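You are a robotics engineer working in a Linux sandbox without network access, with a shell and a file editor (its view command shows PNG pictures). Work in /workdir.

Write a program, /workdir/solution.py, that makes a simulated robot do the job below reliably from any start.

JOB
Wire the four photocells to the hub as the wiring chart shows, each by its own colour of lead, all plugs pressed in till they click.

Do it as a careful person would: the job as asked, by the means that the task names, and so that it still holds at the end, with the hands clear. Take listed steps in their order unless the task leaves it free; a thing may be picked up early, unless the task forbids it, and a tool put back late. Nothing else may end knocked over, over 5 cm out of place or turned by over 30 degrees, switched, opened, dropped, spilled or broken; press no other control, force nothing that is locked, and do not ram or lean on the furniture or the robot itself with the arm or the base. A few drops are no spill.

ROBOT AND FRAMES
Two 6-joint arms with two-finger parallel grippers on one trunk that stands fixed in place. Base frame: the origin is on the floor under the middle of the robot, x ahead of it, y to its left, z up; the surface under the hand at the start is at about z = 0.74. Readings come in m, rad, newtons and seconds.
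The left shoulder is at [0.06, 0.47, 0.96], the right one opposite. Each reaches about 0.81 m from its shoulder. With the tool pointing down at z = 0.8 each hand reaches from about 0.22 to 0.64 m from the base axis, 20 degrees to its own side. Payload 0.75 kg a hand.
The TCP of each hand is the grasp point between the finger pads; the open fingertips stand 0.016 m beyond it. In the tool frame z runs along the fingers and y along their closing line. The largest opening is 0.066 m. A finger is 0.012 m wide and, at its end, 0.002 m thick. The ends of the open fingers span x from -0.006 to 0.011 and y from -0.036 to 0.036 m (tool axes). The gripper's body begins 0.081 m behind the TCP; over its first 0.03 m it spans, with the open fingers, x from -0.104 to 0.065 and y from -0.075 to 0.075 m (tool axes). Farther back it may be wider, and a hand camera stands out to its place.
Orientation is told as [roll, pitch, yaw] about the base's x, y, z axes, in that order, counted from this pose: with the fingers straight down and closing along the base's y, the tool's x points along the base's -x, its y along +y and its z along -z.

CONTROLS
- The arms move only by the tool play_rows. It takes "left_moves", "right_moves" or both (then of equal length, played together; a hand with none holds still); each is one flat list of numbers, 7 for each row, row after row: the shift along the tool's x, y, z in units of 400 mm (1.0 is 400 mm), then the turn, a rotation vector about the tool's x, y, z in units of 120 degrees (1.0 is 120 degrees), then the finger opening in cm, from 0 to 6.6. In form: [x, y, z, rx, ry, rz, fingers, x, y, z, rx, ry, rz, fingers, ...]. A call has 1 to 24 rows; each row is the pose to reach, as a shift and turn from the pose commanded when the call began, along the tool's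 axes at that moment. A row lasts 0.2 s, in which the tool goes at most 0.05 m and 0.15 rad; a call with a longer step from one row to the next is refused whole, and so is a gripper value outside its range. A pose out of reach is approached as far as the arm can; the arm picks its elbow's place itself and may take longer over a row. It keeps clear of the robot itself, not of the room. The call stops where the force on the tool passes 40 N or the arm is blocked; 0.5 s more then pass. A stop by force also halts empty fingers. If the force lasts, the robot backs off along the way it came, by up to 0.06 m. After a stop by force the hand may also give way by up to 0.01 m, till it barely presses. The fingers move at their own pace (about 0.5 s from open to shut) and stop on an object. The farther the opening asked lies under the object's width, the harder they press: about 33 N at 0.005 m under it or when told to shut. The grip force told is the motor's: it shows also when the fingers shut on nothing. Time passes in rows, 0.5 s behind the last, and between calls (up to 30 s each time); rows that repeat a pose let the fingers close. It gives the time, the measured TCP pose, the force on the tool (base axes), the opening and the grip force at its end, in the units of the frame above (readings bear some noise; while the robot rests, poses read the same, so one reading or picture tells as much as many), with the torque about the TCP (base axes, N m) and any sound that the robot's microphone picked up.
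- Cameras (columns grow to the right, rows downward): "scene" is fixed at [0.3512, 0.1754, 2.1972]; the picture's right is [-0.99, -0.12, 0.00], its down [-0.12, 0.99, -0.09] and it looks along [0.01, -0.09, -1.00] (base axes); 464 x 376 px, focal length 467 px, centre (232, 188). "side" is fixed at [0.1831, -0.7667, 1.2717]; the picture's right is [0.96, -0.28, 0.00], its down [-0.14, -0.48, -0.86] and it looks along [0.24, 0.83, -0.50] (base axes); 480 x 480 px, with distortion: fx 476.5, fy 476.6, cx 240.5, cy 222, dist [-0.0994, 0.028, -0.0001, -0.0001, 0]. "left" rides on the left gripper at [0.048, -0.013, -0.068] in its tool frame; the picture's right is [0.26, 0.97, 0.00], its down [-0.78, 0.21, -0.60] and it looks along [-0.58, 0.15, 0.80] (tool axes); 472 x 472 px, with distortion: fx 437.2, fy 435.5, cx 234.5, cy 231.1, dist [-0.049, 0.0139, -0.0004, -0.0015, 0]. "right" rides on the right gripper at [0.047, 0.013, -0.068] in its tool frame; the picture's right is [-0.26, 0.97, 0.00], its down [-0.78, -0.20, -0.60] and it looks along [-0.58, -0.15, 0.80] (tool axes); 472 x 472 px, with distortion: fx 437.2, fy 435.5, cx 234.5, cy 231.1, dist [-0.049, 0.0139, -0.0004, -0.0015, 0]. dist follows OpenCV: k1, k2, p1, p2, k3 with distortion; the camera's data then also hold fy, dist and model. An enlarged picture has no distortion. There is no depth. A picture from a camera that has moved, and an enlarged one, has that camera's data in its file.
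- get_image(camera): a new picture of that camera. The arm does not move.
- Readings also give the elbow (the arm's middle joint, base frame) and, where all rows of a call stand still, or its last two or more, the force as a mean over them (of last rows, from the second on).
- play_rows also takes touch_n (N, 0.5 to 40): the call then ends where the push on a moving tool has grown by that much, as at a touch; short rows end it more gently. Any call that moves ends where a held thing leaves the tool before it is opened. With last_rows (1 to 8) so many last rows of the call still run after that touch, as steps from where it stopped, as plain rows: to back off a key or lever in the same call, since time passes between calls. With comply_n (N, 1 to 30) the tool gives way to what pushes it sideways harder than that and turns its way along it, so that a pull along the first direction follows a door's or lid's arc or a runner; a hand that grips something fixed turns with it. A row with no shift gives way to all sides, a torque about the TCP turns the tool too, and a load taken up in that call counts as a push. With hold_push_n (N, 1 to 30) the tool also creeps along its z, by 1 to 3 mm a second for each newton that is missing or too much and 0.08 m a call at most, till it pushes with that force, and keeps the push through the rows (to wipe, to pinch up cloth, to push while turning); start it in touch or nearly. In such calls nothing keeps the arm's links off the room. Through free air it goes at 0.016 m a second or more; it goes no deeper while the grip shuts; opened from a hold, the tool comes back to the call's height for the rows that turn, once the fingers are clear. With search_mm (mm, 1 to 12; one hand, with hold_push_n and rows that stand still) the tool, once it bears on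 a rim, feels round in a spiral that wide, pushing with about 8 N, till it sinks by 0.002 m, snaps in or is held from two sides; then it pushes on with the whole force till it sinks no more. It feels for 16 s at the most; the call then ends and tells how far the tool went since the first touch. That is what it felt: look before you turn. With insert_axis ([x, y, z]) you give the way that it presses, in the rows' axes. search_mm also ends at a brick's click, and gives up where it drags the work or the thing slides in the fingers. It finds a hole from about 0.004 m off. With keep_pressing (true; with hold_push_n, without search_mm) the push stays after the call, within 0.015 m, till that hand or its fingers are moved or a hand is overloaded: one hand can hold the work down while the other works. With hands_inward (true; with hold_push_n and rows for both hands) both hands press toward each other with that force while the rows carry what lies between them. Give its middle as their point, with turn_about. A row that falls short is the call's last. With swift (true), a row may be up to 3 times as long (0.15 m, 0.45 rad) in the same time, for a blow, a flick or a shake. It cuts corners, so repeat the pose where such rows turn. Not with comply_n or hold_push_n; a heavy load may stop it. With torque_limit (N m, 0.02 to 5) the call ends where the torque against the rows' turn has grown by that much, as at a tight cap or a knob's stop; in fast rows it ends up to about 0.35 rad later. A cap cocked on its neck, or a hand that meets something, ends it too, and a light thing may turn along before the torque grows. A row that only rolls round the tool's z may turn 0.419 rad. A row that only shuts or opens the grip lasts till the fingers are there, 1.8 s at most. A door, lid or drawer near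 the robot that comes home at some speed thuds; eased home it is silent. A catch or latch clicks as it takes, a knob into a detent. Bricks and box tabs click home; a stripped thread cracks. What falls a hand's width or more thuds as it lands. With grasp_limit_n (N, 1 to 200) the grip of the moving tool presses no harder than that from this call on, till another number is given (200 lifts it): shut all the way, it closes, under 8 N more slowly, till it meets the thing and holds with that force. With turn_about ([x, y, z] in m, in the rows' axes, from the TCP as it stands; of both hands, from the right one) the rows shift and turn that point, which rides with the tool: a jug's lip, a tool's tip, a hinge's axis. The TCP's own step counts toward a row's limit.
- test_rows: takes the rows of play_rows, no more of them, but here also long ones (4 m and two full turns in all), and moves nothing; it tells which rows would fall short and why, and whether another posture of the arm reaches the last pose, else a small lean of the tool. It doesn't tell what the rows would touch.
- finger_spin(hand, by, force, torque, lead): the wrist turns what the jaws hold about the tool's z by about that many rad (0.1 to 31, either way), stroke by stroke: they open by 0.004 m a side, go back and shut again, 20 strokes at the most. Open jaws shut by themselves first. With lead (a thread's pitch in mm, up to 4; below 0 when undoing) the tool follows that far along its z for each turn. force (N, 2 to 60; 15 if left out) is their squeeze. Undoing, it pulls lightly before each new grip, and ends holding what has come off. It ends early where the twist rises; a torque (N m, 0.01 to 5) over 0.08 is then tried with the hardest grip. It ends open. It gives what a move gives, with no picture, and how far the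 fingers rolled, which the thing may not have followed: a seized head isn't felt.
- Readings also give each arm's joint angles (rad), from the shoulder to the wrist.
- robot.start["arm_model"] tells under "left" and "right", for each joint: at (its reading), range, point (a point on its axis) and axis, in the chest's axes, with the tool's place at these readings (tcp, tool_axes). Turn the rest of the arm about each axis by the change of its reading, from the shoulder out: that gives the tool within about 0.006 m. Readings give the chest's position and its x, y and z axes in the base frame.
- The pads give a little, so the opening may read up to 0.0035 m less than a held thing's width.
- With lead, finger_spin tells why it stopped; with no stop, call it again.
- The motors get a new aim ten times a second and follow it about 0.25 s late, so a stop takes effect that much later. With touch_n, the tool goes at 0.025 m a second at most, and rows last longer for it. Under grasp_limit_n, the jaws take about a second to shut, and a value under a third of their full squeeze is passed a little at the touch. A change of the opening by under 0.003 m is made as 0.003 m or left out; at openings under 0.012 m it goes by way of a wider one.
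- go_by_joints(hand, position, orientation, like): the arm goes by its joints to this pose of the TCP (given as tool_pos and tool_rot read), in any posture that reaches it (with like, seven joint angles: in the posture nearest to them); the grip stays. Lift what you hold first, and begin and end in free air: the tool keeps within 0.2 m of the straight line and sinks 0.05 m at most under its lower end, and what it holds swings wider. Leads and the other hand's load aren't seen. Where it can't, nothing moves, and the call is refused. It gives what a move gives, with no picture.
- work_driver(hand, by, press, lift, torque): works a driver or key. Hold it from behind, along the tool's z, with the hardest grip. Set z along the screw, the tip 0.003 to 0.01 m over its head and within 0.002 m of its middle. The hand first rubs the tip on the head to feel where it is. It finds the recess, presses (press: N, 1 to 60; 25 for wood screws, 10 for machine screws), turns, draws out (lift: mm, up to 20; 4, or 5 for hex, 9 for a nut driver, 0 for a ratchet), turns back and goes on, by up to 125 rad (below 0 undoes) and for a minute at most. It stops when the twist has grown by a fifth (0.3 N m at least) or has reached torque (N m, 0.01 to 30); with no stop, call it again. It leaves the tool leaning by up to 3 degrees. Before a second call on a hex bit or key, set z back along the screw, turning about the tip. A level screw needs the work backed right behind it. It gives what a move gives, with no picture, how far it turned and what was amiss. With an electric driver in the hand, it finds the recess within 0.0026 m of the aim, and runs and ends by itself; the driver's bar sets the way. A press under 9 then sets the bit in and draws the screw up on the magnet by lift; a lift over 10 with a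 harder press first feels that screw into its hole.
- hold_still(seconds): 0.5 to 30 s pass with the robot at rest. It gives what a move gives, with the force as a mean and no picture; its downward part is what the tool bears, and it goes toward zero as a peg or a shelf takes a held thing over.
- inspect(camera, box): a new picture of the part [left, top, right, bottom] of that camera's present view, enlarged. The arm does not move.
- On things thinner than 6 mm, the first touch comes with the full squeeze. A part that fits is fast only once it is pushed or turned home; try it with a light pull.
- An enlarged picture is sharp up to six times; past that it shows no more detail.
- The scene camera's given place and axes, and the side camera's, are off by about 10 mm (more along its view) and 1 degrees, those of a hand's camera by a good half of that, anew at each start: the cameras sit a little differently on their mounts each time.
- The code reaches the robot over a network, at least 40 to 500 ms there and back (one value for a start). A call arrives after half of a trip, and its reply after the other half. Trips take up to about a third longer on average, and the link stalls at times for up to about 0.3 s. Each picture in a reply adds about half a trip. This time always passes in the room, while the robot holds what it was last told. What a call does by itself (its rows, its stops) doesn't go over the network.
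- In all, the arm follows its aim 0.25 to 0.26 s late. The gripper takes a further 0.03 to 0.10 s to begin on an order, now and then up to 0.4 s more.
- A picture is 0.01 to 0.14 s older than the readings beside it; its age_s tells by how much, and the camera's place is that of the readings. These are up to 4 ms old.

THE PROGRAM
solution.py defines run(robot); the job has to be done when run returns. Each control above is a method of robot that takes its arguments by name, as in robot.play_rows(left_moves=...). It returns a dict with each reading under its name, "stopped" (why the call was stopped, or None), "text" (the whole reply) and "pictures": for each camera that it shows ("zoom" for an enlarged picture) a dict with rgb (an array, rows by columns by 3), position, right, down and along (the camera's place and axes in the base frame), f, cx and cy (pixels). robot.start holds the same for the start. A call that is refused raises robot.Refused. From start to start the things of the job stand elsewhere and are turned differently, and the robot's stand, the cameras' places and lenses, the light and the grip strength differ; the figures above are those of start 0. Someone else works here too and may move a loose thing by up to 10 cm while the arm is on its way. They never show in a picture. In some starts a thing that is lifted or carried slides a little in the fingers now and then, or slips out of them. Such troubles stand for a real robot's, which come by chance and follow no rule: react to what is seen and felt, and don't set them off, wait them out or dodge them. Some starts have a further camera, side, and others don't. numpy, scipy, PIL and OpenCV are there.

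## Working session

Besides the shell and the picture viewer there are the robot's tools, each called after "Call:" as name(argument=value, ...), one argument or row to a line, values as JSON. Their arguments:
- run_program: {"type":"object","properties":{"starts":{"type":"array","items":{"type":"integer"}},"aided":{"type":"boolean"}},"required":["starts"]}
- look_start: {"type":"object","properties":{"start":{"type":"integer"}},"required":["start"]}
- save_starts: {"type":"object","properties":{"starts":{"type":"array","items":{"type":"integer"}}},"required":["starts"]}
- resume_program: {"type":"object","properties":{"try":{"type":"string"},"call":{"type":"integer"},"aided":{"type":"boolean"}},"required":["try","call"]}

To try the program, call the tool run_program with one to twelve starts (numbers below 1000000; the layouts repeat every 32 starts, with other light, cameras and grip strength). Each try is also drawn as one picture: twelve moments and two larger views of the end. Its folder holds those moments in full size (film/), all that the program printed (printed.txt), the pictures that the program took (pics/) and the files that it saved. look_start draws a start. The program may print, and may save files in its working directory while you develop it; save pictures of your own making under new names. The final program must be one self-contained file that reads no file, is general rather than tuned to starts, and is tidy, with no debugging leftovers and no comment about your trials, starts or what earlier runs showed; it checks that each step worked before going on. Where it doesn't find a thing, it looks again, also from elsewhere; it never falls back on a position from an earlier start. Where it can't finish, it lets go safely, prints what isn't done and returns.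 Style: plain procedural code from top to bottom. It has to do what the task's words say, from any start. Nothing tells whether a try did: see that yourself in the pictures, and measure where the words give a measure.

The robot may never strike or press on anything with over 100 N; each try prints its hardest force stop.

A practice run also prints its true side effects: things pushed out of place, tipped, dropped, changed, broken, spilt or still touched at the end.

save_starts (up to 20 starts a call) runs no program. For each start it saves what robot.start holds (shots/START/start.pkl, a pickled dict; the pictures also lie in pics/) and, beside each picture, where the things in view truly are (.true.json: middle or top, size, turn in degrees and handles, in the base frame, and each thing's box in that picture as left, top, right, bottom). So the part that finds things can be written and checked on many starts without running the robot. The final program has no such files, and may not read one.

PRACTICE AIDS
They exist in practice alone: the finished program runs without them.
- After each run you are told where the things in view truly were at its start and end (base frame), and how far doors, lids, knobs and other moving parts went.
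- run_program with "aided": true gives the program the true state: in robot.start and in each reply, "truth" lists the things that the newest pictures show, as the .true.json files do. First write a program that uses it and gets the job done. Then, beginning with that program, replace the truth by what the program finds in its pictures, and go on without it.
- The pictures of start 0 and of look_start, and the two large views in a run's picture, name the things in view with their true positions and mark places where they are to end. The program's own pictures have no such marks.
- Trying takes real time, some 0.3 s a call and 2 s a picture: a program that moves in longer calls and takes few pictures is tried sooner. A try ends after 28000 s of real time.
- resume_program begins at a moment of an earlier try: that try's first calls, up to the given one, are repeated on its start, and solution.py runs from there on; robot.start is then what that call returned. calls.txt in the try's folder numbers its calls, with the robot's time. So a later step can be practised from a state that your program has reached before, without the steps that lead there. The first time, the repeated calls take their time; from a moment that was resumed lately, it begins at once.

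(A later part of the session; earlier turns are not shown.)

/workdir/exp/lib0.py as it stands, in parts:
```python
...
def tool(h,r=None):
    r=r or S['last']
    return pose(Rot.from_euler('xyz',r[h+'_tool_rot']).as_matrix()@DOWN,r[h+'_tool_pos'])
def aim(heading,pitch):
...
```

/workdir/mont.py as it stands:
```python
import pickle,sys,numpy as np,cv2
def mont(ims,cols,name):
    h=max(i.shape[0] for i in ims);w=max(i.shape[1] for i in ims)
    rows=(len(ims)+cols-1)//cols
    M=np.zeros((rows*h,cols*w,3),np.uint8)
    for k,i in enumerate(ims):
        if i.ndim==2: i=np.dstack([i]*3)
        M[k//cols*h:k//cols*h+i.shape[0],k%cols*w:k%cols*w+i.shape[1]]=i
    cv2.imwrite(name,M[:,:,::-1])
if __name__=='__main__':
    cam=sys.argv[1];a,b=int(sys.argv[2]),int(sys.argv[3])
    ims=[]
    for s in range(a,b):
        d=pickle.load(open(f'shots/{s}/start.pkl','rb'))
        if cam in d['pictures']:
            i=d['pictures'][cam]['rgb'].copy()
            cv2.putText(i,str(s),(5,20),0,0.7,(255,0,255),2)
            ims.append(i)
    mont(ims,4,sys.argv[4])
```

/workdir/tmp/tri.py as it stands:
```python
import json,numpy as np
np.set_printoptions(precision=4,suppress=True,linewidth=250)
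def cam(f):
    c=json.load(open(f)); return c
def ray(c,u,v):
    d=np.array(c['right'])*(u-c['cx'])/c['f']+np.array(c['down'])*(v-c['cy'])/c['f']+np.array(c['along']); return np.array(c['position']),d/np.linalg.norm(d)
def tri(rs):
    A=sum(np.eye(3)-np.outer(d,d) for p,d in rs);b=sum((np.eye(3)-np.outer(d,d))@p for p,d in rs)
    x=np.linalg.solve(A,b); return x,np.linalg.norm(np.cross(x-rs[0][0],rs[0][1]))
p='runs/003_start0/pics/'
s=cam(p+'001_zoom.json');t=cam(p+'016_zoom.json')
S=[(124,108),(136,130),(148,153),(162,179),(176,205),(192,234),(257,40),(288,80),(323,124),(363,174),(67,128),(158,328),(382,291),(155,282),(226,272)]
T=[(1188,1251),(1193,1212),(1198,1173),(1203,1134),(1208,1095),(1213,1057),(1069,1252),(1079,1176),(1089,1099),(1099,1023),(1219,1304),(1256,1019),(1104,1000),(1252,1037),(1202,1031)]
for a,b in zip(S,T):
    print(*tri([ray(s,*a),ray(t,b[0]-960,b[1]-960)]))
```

View /workdir/tmp/a.png

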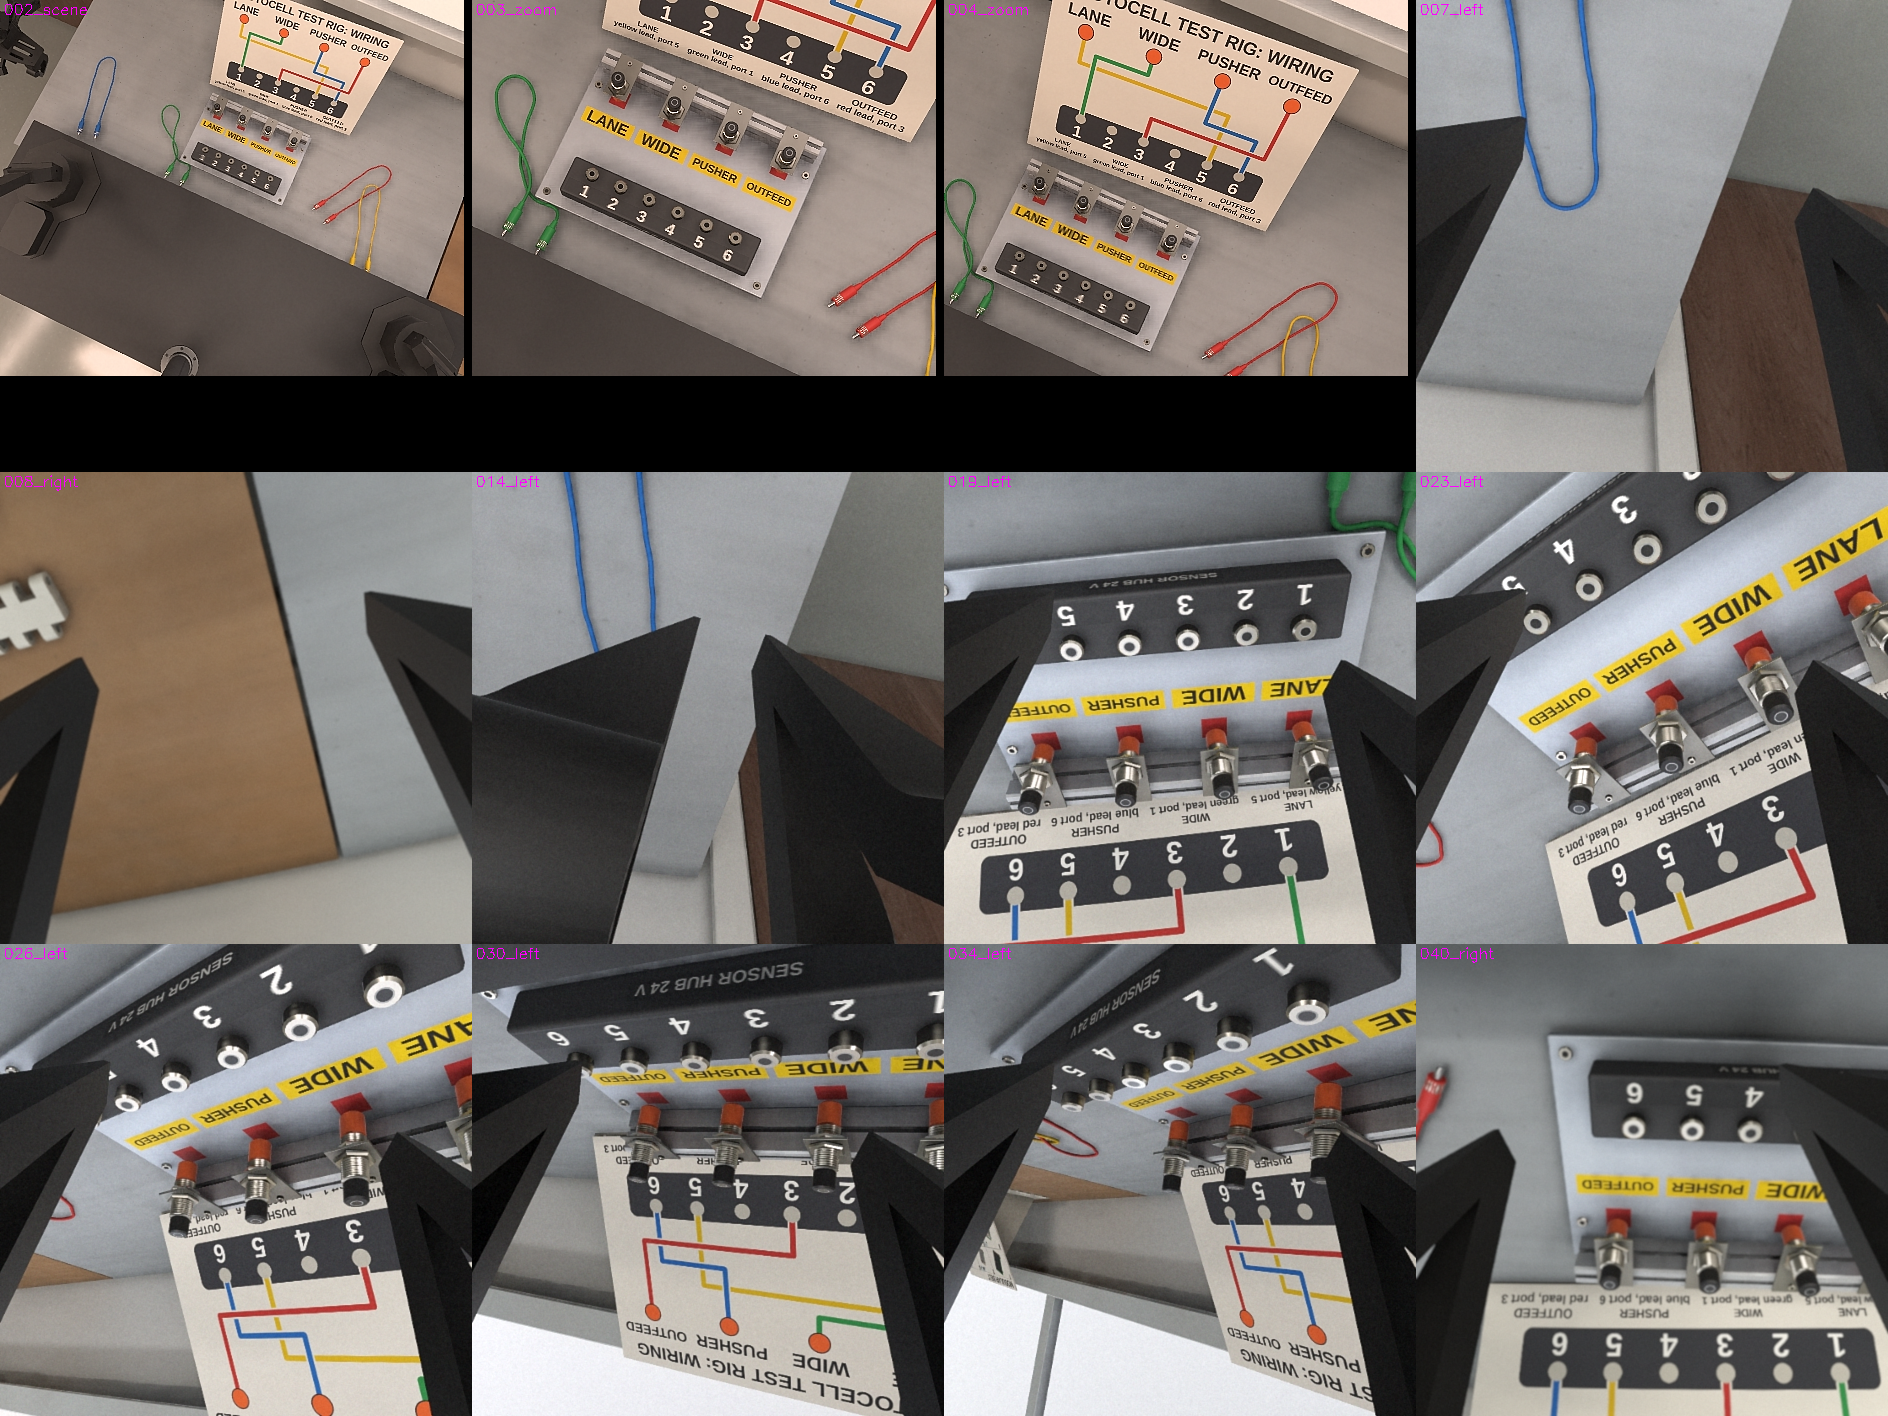

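```bash
cd /workdir; cat > tmp/o.py <<'E'
import json,numpy as np,cv2
exec(open('tmp/tri.py').read().split("p='runs")[0])
c=cam('runs/003_start0/pics/016_zoom.json');im=cv2.imread('runs/003_start0/pics/016_zoom.png')
def proj(c,X):
    d=X-np.array(c['position']);z=d@c['along'];return (c['cx']-.5+c['f']*(d@c['right'])/z).astype('f4'),(c['cy']-.5+c['f']*(d@c['down'])/z).astype('f4')
def pl(c,u,v,z):
    p,d=ray(c,u+.5,v+.5); return p+d*(z-p[2])/d[2]
a=pl(c,1188-960,1251-960,.781);b=pl(c,1213-960,1057-960,.781);o=(a+b)/2;ey=(a-b)/np.linalg.norm(a-b);ex=np.cross(ey,[0,0,1]);print(o,np.linalg.norm(a-b))
k=3
v,u=np.mgrid[0:240*k,0:340*k];X=o+(0.18-v/k/1e3)[...,None]*ex+(0.17-u/k/1e3)[...,None]*ey;X[...,2]=.746
w=cv2.remap(im,*proj(c,X),cv2.INTER_CUBIC)
for x in range(-40,180,20): cv2.line(w,(0,(180-x)*k),(25,(180-x)*k),(255,0,255));cv2.putText(w,str(x),(0,(180-x)*k-2),0,.4,(255,0,255))
for y in range(-160,170,20): cv2.line(w,((170-y)*k,0),((170-y)*k,20),(255,0,255));cv2.putText(w,str(y),((170-y)*k+2,12),0,.4,(255,0,255))
s=[cv2.imread(f'shots/{i}/pics/000_side.png') for i in (19,)]
M=np.zeros((720,1020+480,3),np.uint8);M[:,:1020]=w;M[:s[0].shape[0],1020:1020+s[0].shape[1]]=s[0]
cv2.imwrite('tmp/a.png',M)
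# platform edge from scene views
import pickle
for st in (0,1,2,3,4,5,8,19):
    c=pickle.load(open(f'runs/006_start{st}/log.pkl','rb'))[0]['pic'];g=c['rgb'].mean(2).astype('f4')
    xs=np.arange(0.05,0.3,0.001);ys=np.r_[np.arange(-0.45,-0.25,0.01),np.arange(0.25,0.45,0.01)];X=np.dstack([*np.meshgrid(xs,ys),np.full((len(ys),len(xs)),.83)])
    p=np.median(cv2.remap(g,*proj(c,X),cv2.INTER_LINEAR),0);print(st,c['position'],xs[np.argmax(np.diff(p))])
E
python3 tmp/o.py
```

```text
[0.3896 0.0913 0.781 ] 0.18997603601267252
0 [0.3512 0.1754 2.1972] 0.20100000000000012
1 [0.0692 0.1255 1.7626] 0.15600000000000008
2 [ 0.5094 -0.0055  2.1685] 0.1820000000000001
3 [0.4886 0.1855 1.791 ] 0.1850000000000001
4 [-0.1069 -0.0881  1.8171] 0.19300000000000012
5 [ 0.0125 -0.0335  1.7386] 0.1800000000000001
8 [0.5798 0.0415 2.153 ] 0.20600000000000013
19 [0.0788 0.0029 1.8367] 0.1870000000000001
```

View /workdir/tmp/a.png

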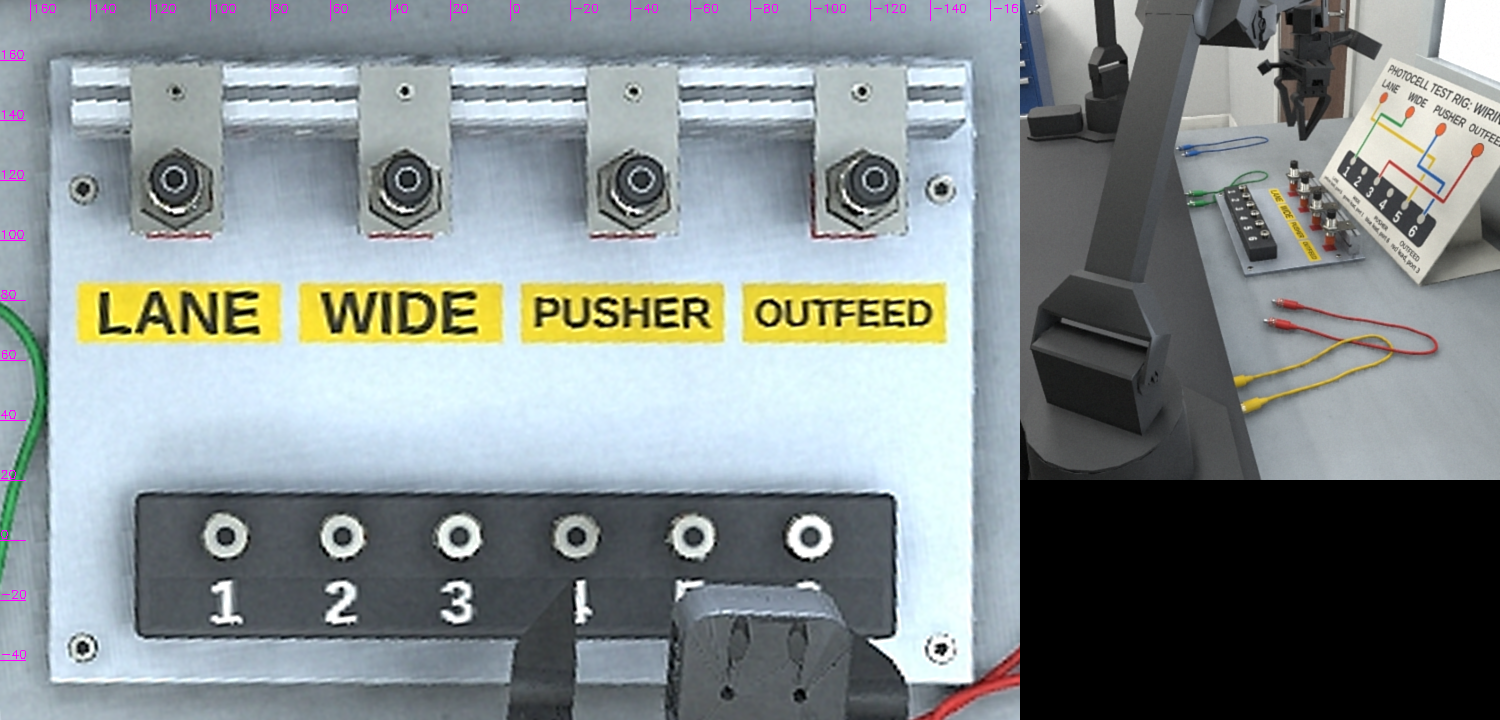

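```bash
cd /workdir
mkdir -p src; cat > src/10_geometry.py <<'E'


# ---------------------------------------------------------------- geometry

def unit(v):
    v = np.asarray(v, float)
    return v / (np.linalg.norm(v, axis=-1, keepdims=True) + 1e-12)


def turn(vector):
    return Rotation.from_rotvec(vector).as_matrix()


def turn_of(R):
    return Rotation.from_matrix(R).as_rotvec()


def pose(R=np.eye(3), p=(0, 0, 0)):
    T = np.eye(4)
    T[:3, :3], T[:3, 3] = R, p
    return T


def inverse(T):
    return pose(T[:3, :3].T, -T[:3, :3].T @ T[:3, 3])


def apply(T, points):
    return np.asarray(points, float) @ T[:3, :3].T + T[:3, 3]


def shifted(T, by):
    return pose(T[:3, :3], T[:3, 3] + by)


def nudged(T, step):
    """T after a shift (step[:3]) and a turn (step[3:]) in its own axes."""
    return T @ pose(turn(step[3:]), step[:3])


def frame_along(z, p=(0, 0, 0)):
    """Some frame at p with the given z axis."""
    z = unit(z)
    x = unit(np.cross(np.eye(3)[np.argmin(np.abs(z))], z))
    return pose(np.column_stack([x, np.cross(z, x), z]), p)


def swing(a, b):
    """The smallest rotation that takes direction a to direction b."""
    axis = np.cross(unit(a), unit(b))
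    return turn(unit(axis) * np.arctan2(np.linalg.norm(axis), unit(a) @ unit(b)))


def angle_between(a, b):
    return np.arccos(np.clip(unit(a) @ unit(b), -1, 1))


def aim(heading, dip):
    """Tool axes: fingers toward heading, dipping below level, camera underneath."""
    z = np.array([np.cos(heading) * np.cos(dip), np.sin(heading) * np.cos(dip), -np.sin(dip)])
    y = np.array([-np.sin(heading), np.cos(heading), 0])
    return np.column_stack([np.cross(y, z), y, z])


def grid(*axes):
    return np.stack(np.meshgrid(*axes, indexing="ij"), -1).reshape(-1, len(axes))
E
cat > src/30_pictures.py <<'E'


# ---------------------------------------------------------------- pictures

def as_view(picture, balance=1.0):
    """A picture as a white-balanced pinhole view."""
    rgb, f = picture["rgb"], picture["f"]
    centre = np.array([picture["cx"], picture["cy"]]) - 0.5
    if picture.get("dist") is not None:
        lens = np.array([[f, 0, centre[0]], [0, picture.get("fy", f), centre[1]], [0, 0, 1]])
        ideal = np.array([[f, 0, centre[0]], [0, f, centre[1]], [0, 0, 1]])
        maps = cv2.initUndistortRectifyMap(lens, np.array(picture["dist"], float), None, ideal,
                                           rgb.shape[1::-1], cv2.CV_32FC1)
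        rgb = cv2.remap(rgb, *maps, cv2.INTER_CUBIC, borderMode=cv2.BORDER_REPLICATE)
    axes = np.column_stack([picture["right"], picture["down"], picture["along"]])
    return {"rgb": (rgb * balance).astype(np.float32), "f": f, "centre": centre,
            "pose": pose(turn(turn_of(axes)), picture["position"])}


def grey_balance(rgb):
    """Channel gains that make the dull, mid-bright parts of a picture grey."""
    pixels = rgb.reshape(-1, 3)[::7] + 1.0
    top = pixels.max(1)
    dull = pixels[(top > 60) & (top < 245) & (pixels.min(1) > 0.62 * top)]
    if len(dull) < 100:
        return np.ones(3)
    return 1 / np.median(dull / dull.mean(1, keepdims=True), axis=0)


def project(view, points):
    local = apply(inverse(view["pose"]), points)
    return view["centre"] + view["f"] * local[..., :2] / np.maximum(local[..., 2:], 1e-3)


def rays(view, pixels):
    flat = (np.asarray(pixels, float) - view["centre"]) / view["f"]
    return unit(np.concatenate([flat, np.ones_like(flat[..., :1])], -1)) @ view["pose"][:3, :3].T


def on_level(view, pixels, z):
    eye, d = view["pose"][:3, 3], rays(view, pixels)
    return eye + d * (z - eye[2]) / np.minimum(d[..., 2:], -1e-3)


def in_view(view, pixels, margin=2):
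    size = np.array(view["rgb"].shape[1::-1])
    return np.all((pixels >= margin) & (pixels <= size - 1 - margin), axis=-1)


def sample(image, pixels):
    """Bilinear values of a one-channel image at pixels (..., 2)."""
    return ndimage.map_coordinates(image, [pixels[..., 1], pixels[..., 0]], order=1, mode="nearest")


def channel(view, name):
    """How light, dark or strongly of one colour each pixel is."""
    if name not in view:
        r, g, b = cv2.split(cv2.GaussianBlur(view["rgb"], (0, 0), 0.8))
        view["light"] = (r + g + b) / 3
        view["dark"] = -view["light"]
        view["top"] = np.maximum(r, np.maximum(g, b))
        view["red"] = r - g - np.abs(g - b)
        view["green"] = g - np.maximum(r, b)
        view["blue"] = np.minimum(b - r, 2.5 * (b - g))
        view["yellow"] = np.minimum(r, g) - b - 0.5 * np.abs(r - g)
    return view[name]


def colour_mask(view, colour):
    return channel(view, colour) > 0.24 * (channel(view, "top") + 25)


# An outline is (points, tangents, channels): points on edges of a model, where
# the named channel is higher on the side to which tangent x line of sight points.

def segment(a, b, count, name):
    t = (np.arange(count)[:, None] + 0.5) / count
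    a, b = np.asarray(a, float), np.asarray(b, float)
    return a + t * (b - a), np.tile(unit(b - a), (count, 1)), np.full(count, name, "U6")


def arc(centre, radius, angles, name, sense=1):
    ring = np.column_stack([np.cos(angles), np.sin(angles), 0 * angles])
    return centre + radius * ring, sense * np.cross(UP, ring), np.full(len(angles), name, "U6")


def joined(parts):
    return tuple(np.concatenate(column) for column in zip(*parts))


def edge_pixels(view, T, points, tangents):
    """Pixels of outline points and the normals that point to the higher side."""
    pixels = project(view, apply(T, points))
    along = unit(project(view, apply(T, points + 1e-4 * tangents)) - pixels)
    return pixels, np.column_stack([along[:, 1], -along[:, 0]])


def find_edges(view, pixels, normals, names, reach):
    """Offset along each normal to the best rising edge within reach, and its strength."""
    steps = np.arange(-reach - 2, reach + 2.1, 0.5)
    lines = pixels[:, None] + steps[:, None] * normals[:, None]
    values = np.zeros(lines.shape[:2])
    for name in set(names):
        values[names == name] = sample(channel(view, name), lines[names == name])
    rise = ndimage.gaussian_filter1d(values, 2.0, axis=1, order=1, mode="nearest")[:, 3:-3] * 2
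    steps = steps[4:-4]
    before, middle, after = rise[:, :-2], rise[:, 1:-1], rise[:, 2:]
    peaks = np.where((middle >= before) & (middle > after), middle, 0)
    best = np.arange(len(pixels)), np.argmax(peaks * np.exp(-0.7 * (steps / reach) ** 2), axis=1)
    bend = np.minimum(before[best] - 2 * middle[best] + after[best], -1e-6)
    fine = np.clip(0.25 * (before[best] - after[best]) / bend, -0.5, 0.5)
    return steps[best[1]] + fine, peaks[best]


def fit_outline(view, outline_at, T, slack, reaches, prior=None):
    """Move the pose T till its outline lies on the picture's edges.

    slack is how far each of the six freedoms is expected to lie from prior.
    Returns the pose and the share of the outline in view that found its edge.
    """
    prior = T if prior is None else prior
    slack, share = np.asarray(slack, float), 0.0
    for reach in reaches:
        points, tangents, names = outline_at(T)
        pixels, normals = edge_pixels(view, T, points, tangents)
        seen = in_view(view, pixels, 3)
        if seen.sum() < 12:
            return T, 0.0
        points, pixels, normals, names = points[seen], pixels[seen], normals[seen], names[seen]
        offsets, strength = find_edges(view, pixels, normals, names, reach)
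        trust = np.clip((strength - 0.7) / 2.5, 0, 1)
        slopes = np.column_stack([
            ((project(view, apply(nudged(T, 1e-5 * e), points)) - pixels) * normals).sum(1) / 1e-5
            for e in np.eye(6)])
        away = inverse(prior) @ T
        away = np.r_[away[:3, 3], turn_of(away[:3, :3])]
        step = np.zeros(6)
        for scale in np.geomspace(reach, max(0.6, reach / 5), 6):
            weighted = slopes.T * trust / (1 + ((offsets - slopes @ step) / scale) ** 2) ** 2
            step = np.linalg.solve(weighted @ slopes + np.diag(slack ** -2.0),
                                   weighted @ offsets - away / slack ** 2)
        T = nudged(T, step)
        share = np.mean(trust * (np.abs(offsets - slopes @ step) < 1.5))
    return T, share


def best_shift(view, outline, T, shifts, gap, full=40):
    """Of the shifts of pose T, the one with most contrast across the outline, and that contrast."""
    points, tangents, names = outline
    _, normals = edge_pixels(view, T, points, tangents)
    pixels = project(view, apply(T, points) + shifts[:, None])
    score = np.zeros(len(shifts))
    for name in set(names):
        at, across, image = pixels[:, names == name], gap * normals[names == name], channel(view, name)
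        rise = sample(image, at + across) - sample(image, at - across)
        score += (np.tanh(rise / full) * in_view(view, at)).sum(1)
    return shifted(T, shifts[np.argmax(score)]), score.max() / len(points)
E
cat > src/00_head.py <<'E'
"""Wire the four photocells to the hub as the wiring chart shows."""

import cv2
import numpy as np
from scipy import ndimage
from scipy.spatial.transform import Rotation

UP = np.array([0.0, 0.0, 1.0])
FINGERS_DOWN = np.diag([-1.0, 1.0, -1.0])
TABLE_Z = 0.74
E
cat > dev.py <<'E'
import glob,pickle,json,time
for f in sorted(glob.glob('/workdir/src/*.py')): exec(compile(open(f).read(),f,'exec'))
from mont import mont
np.set_printoptions(precision=4,suppress=True,linewidth=220)
def rtool(h,r): return pose(Rotation.from_euler('xyz',r[h+'_tool_rot']).as_matrix()@FINGERS_DOWN,r[h+'_tool_pos'])
def draw(view,T,outline,im=None,k=1,col=(255,0,255)):
    if im is None: im=cv2.resize(np.clip(view['rgb'],0,255).astype('u1'),None,fx=k,fy=k,interpolation=cv2.INTER_CUBIC)
    px,n=edge_pixels(view,T,outline[0],outline[1])
    for p,d in zip((px+.5)*k-.5,n):
        if np.abs(p).max()<5000:
            cv2.line(im,tuple(np.round(p*16).astype(int)),tuple(np.round((p+3*d)*16).astype(int)),(0,255,255),1,cv2.LINE_AA,4)
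            cv2.circle(im,tuple(np.round(p*16).astype(int)),14,col,-1,cv2.LINE_AA,4)
    return im
def logs(run): return pickle.load(open(f'/workdir/runs/{run}/log.pkl','rb'))
E
cat > tmp/fing.py <<'E'
exec(open('dev.py').read())
from scipy.optimize import least_squares
def fo(m,w):
    hw,t,sb,db,sa,da,g=m; xc=0.003; zt=0.016; parts=[]
    for s in (1,-1):
        A=np.array([xc+hw,s*(w/2+g),zt]);B=np.array([xc-hw,s*(w/2+g),zt]);A1=A+[0,s*t,0]
        for a,b,n in [(A1+0.03*np.array([sa,s*da,-1]),A1,12),(A1+(A-A1)*.2,A+(A1-A)*.2,3),(A+(B-A)*.1,B+(A-B)*.1,6),(B,B+0.035*np.array([-sb,s*db,-1]),12)]:
            parts.append(segment(a,b,n,'dark') if s<0 else segment(b,a,n,'dark'))
    return joined(parts)
m=np.array([0.0045,0.002,0.35,0,0.35,0.45,0])
D=[]
for st in (0,1,2,3,4,5,8,19):
    L=logs(f'006_start{st}')
    for h in('left','right'):
        vs=[]
        E=[e for e in L if e['cam']==h and e['last'][h+'_width']>0.06]
        v=as_view(E[0]['pic']);v['rgb']=np.mean([as_view(e['pic'])['rgb'] for e in E[:3]],0);v['pose']=inverse(rtool(h,E[1]['last']))@as_view(E[1]['pic'])['pose'];vs.append((v,E[0]['last'][h+'_width']))
        e=[e for e in L if e['cam']==h and 0.03<e['last'][h+'_width']<0.06][0];v2=as_view(e['pic']);v2['pose']=v['pose'];vs.append((v2,e['last'][h+'_width']))
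        a=np.arange(-.012,.0121,.0015)
        T,sc=best_shift(v,fo(m,vs[0][1]),pose(),grid(a,a,a),6)
        D.append([vs,T])
        if st<2: print(h,v['pose'][:3,3],turn_of(v['pose'][:3,:3]))
for reach in (16,10,6,4,3,3):
    obs=[]
    for i,(vs,T) in enumerate(D):
        for v,w in vs:
            o=fo(m,w);px,n=edge_pixels(v,T,o[0],o[1]);off,s=find_edges(v,px,n,o[2],reach);obs.append((i,v,w,px+off[:,None]*n,n,(s>3)*in_view(v,px,5)))
    def res(x):
        r=[((project(v,apply(nudged(pose(),x[7+6*i:13+6*i]),fo(x[:7],w)[0]))-p)*n).sum(1)*k for i,v,w,p,n,k in obs]
        return np.concatenate(r+[0.3*x[7:]/np.tile([.004]*3+[.006]*3,len(D))])
    x0=np.r_[m,np.concatenate([np.r_[T[:3,3],turn_of(T[:3,:3])] for _,T in D])]
    R=least_squares(res,x0,loss='soft_l1',f_scale=reach/6,x_scale='jac',max_nfev=8);m=R.x[:7]
    for i in range(len(D)): D[i][1]=nudged(pose(),R.x[7+6*i:13+6*i])
    print(m*1000,np.median(np.abs(R.fun)),np.std(R.fun))
X=R.x[7:].reshape(-1,6)*1000;print(X.round(1));print(X.mean(0),X.std(0))
mont([draw(D[i][0][j][0],D[i][1],fo(m,D[i][0][j][1])) for i,j in[(0,0),(1,1),(15,0)]],3,'tmp/a.png')
E
time python3 tmp/fing.py
```

```text
left [ 0.0474 -0.0129 -0.0678] [-0.5426 -0.4188  1.2665]
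right [ 0.0482  0.0133 -0.0686] [-0.4476 -0.582   1.76  ]
left [ 0.0469 -0.0126 -0.0678] [-0.5444 -0.4157  1.2626]
right [ 0.0476  0.0113 -0.0679] [-0.4497 -0.5806  1.7572]
[  4.726    1.8538 299.103   -7.6713 334.0795 377.3648   0.0658] 0.0 3.550882472045565
[  4.725    1.8702 276.2926 -12.1042 335.6813 363.0321   0.0459] 0.0 2.3977353514445405
[  4.6526   1.4283 226.7701 -28.5843 342.6772 368.0176   0.3383] 0.0 1.3128800294843965
[  4.5896   1.1247 213.7304 -33.7433 348.4093 306.972    0.4224] 0.0 0.9343127491118355
[  4.6005   0.9707 213.6792 -33.4547 348.9391 302.956    0.4334] 0.0 0.7103226223825105
[  4.6401   0.6794 209.7271 -25.0977 371.8345 233.8679   0.3711] 0.0 0.6832443546313636
[[   8.9   -9.7   18.4  -81.7  -38.4    6. ]
 [  -1.7   -7.8    7.    -1.5    0.3  -20.4]
 [  -7.7    9.7   -4.5   46.7  -63.8   -3.3]
 [ -13.1   -5.3   10.5   48.     1.8   -1.1]
 [ -17.7   11.6   22.     9.1  -89.2   -2.2]
 [  -0.     3.8   15.3   -2.6  -21.2  -52. ]
 [ -13.6    1.7  -12.4    0.2   26.5   42.6]
 [   1.6    6.4    8.9    3.   130.6   20. ]
 [   6.4    9.6    9.4   16.8  118.3   11.9]
 [  -5.3  -10.5    2.7   10.9  -24.2    1.4]
 [   7.6   -6.4    9.1  -86.  -153.7    5.7]
 [  -3.   -13.5   10.4 -122.5 -147.9  -42.7]
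 [  -3.2    8.8   10.3  -35.4  -50.4   11.3]
 [  -1.2  -12.5  -10.    -1.8  -39.2   -8.8]
 [  11.1   -9.9   15.2 -106.9   51.5  -46.2]
 [   8.8   -8.8   -4.   -41.5   55.9   29.5]]
[ -1.3874  -2.048    6.7725 -21.5864 -15.2044  -3.0077] [ 8.4073  8.7846  9.5975 50.6477 78.2408 25.5542]
real	0m28.325s
user	0m30.535s
sys	0m0.947s
```

View /workdir/tmp/a.png

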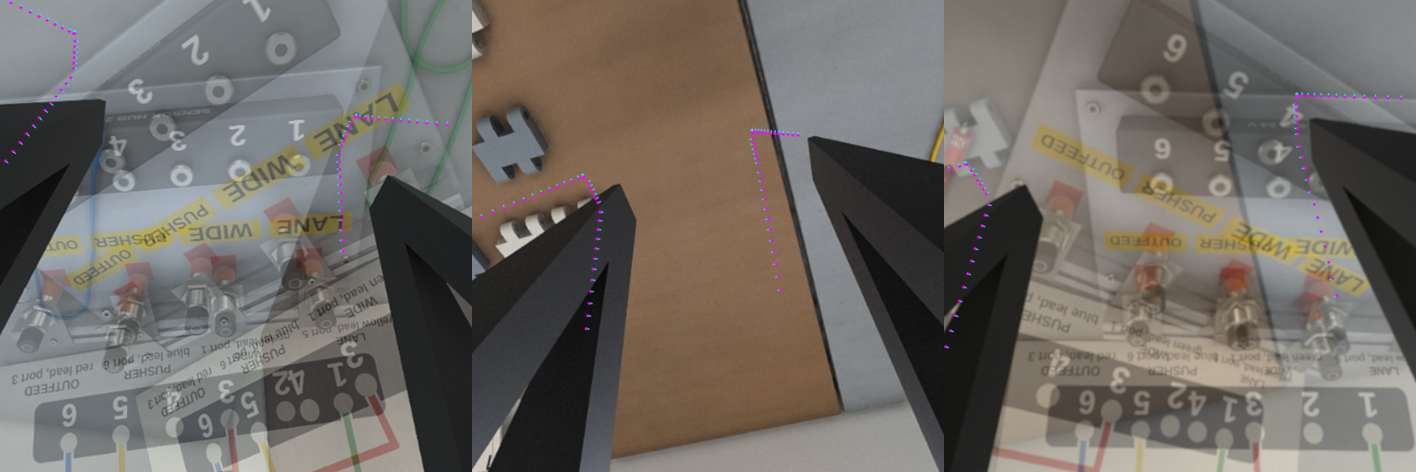

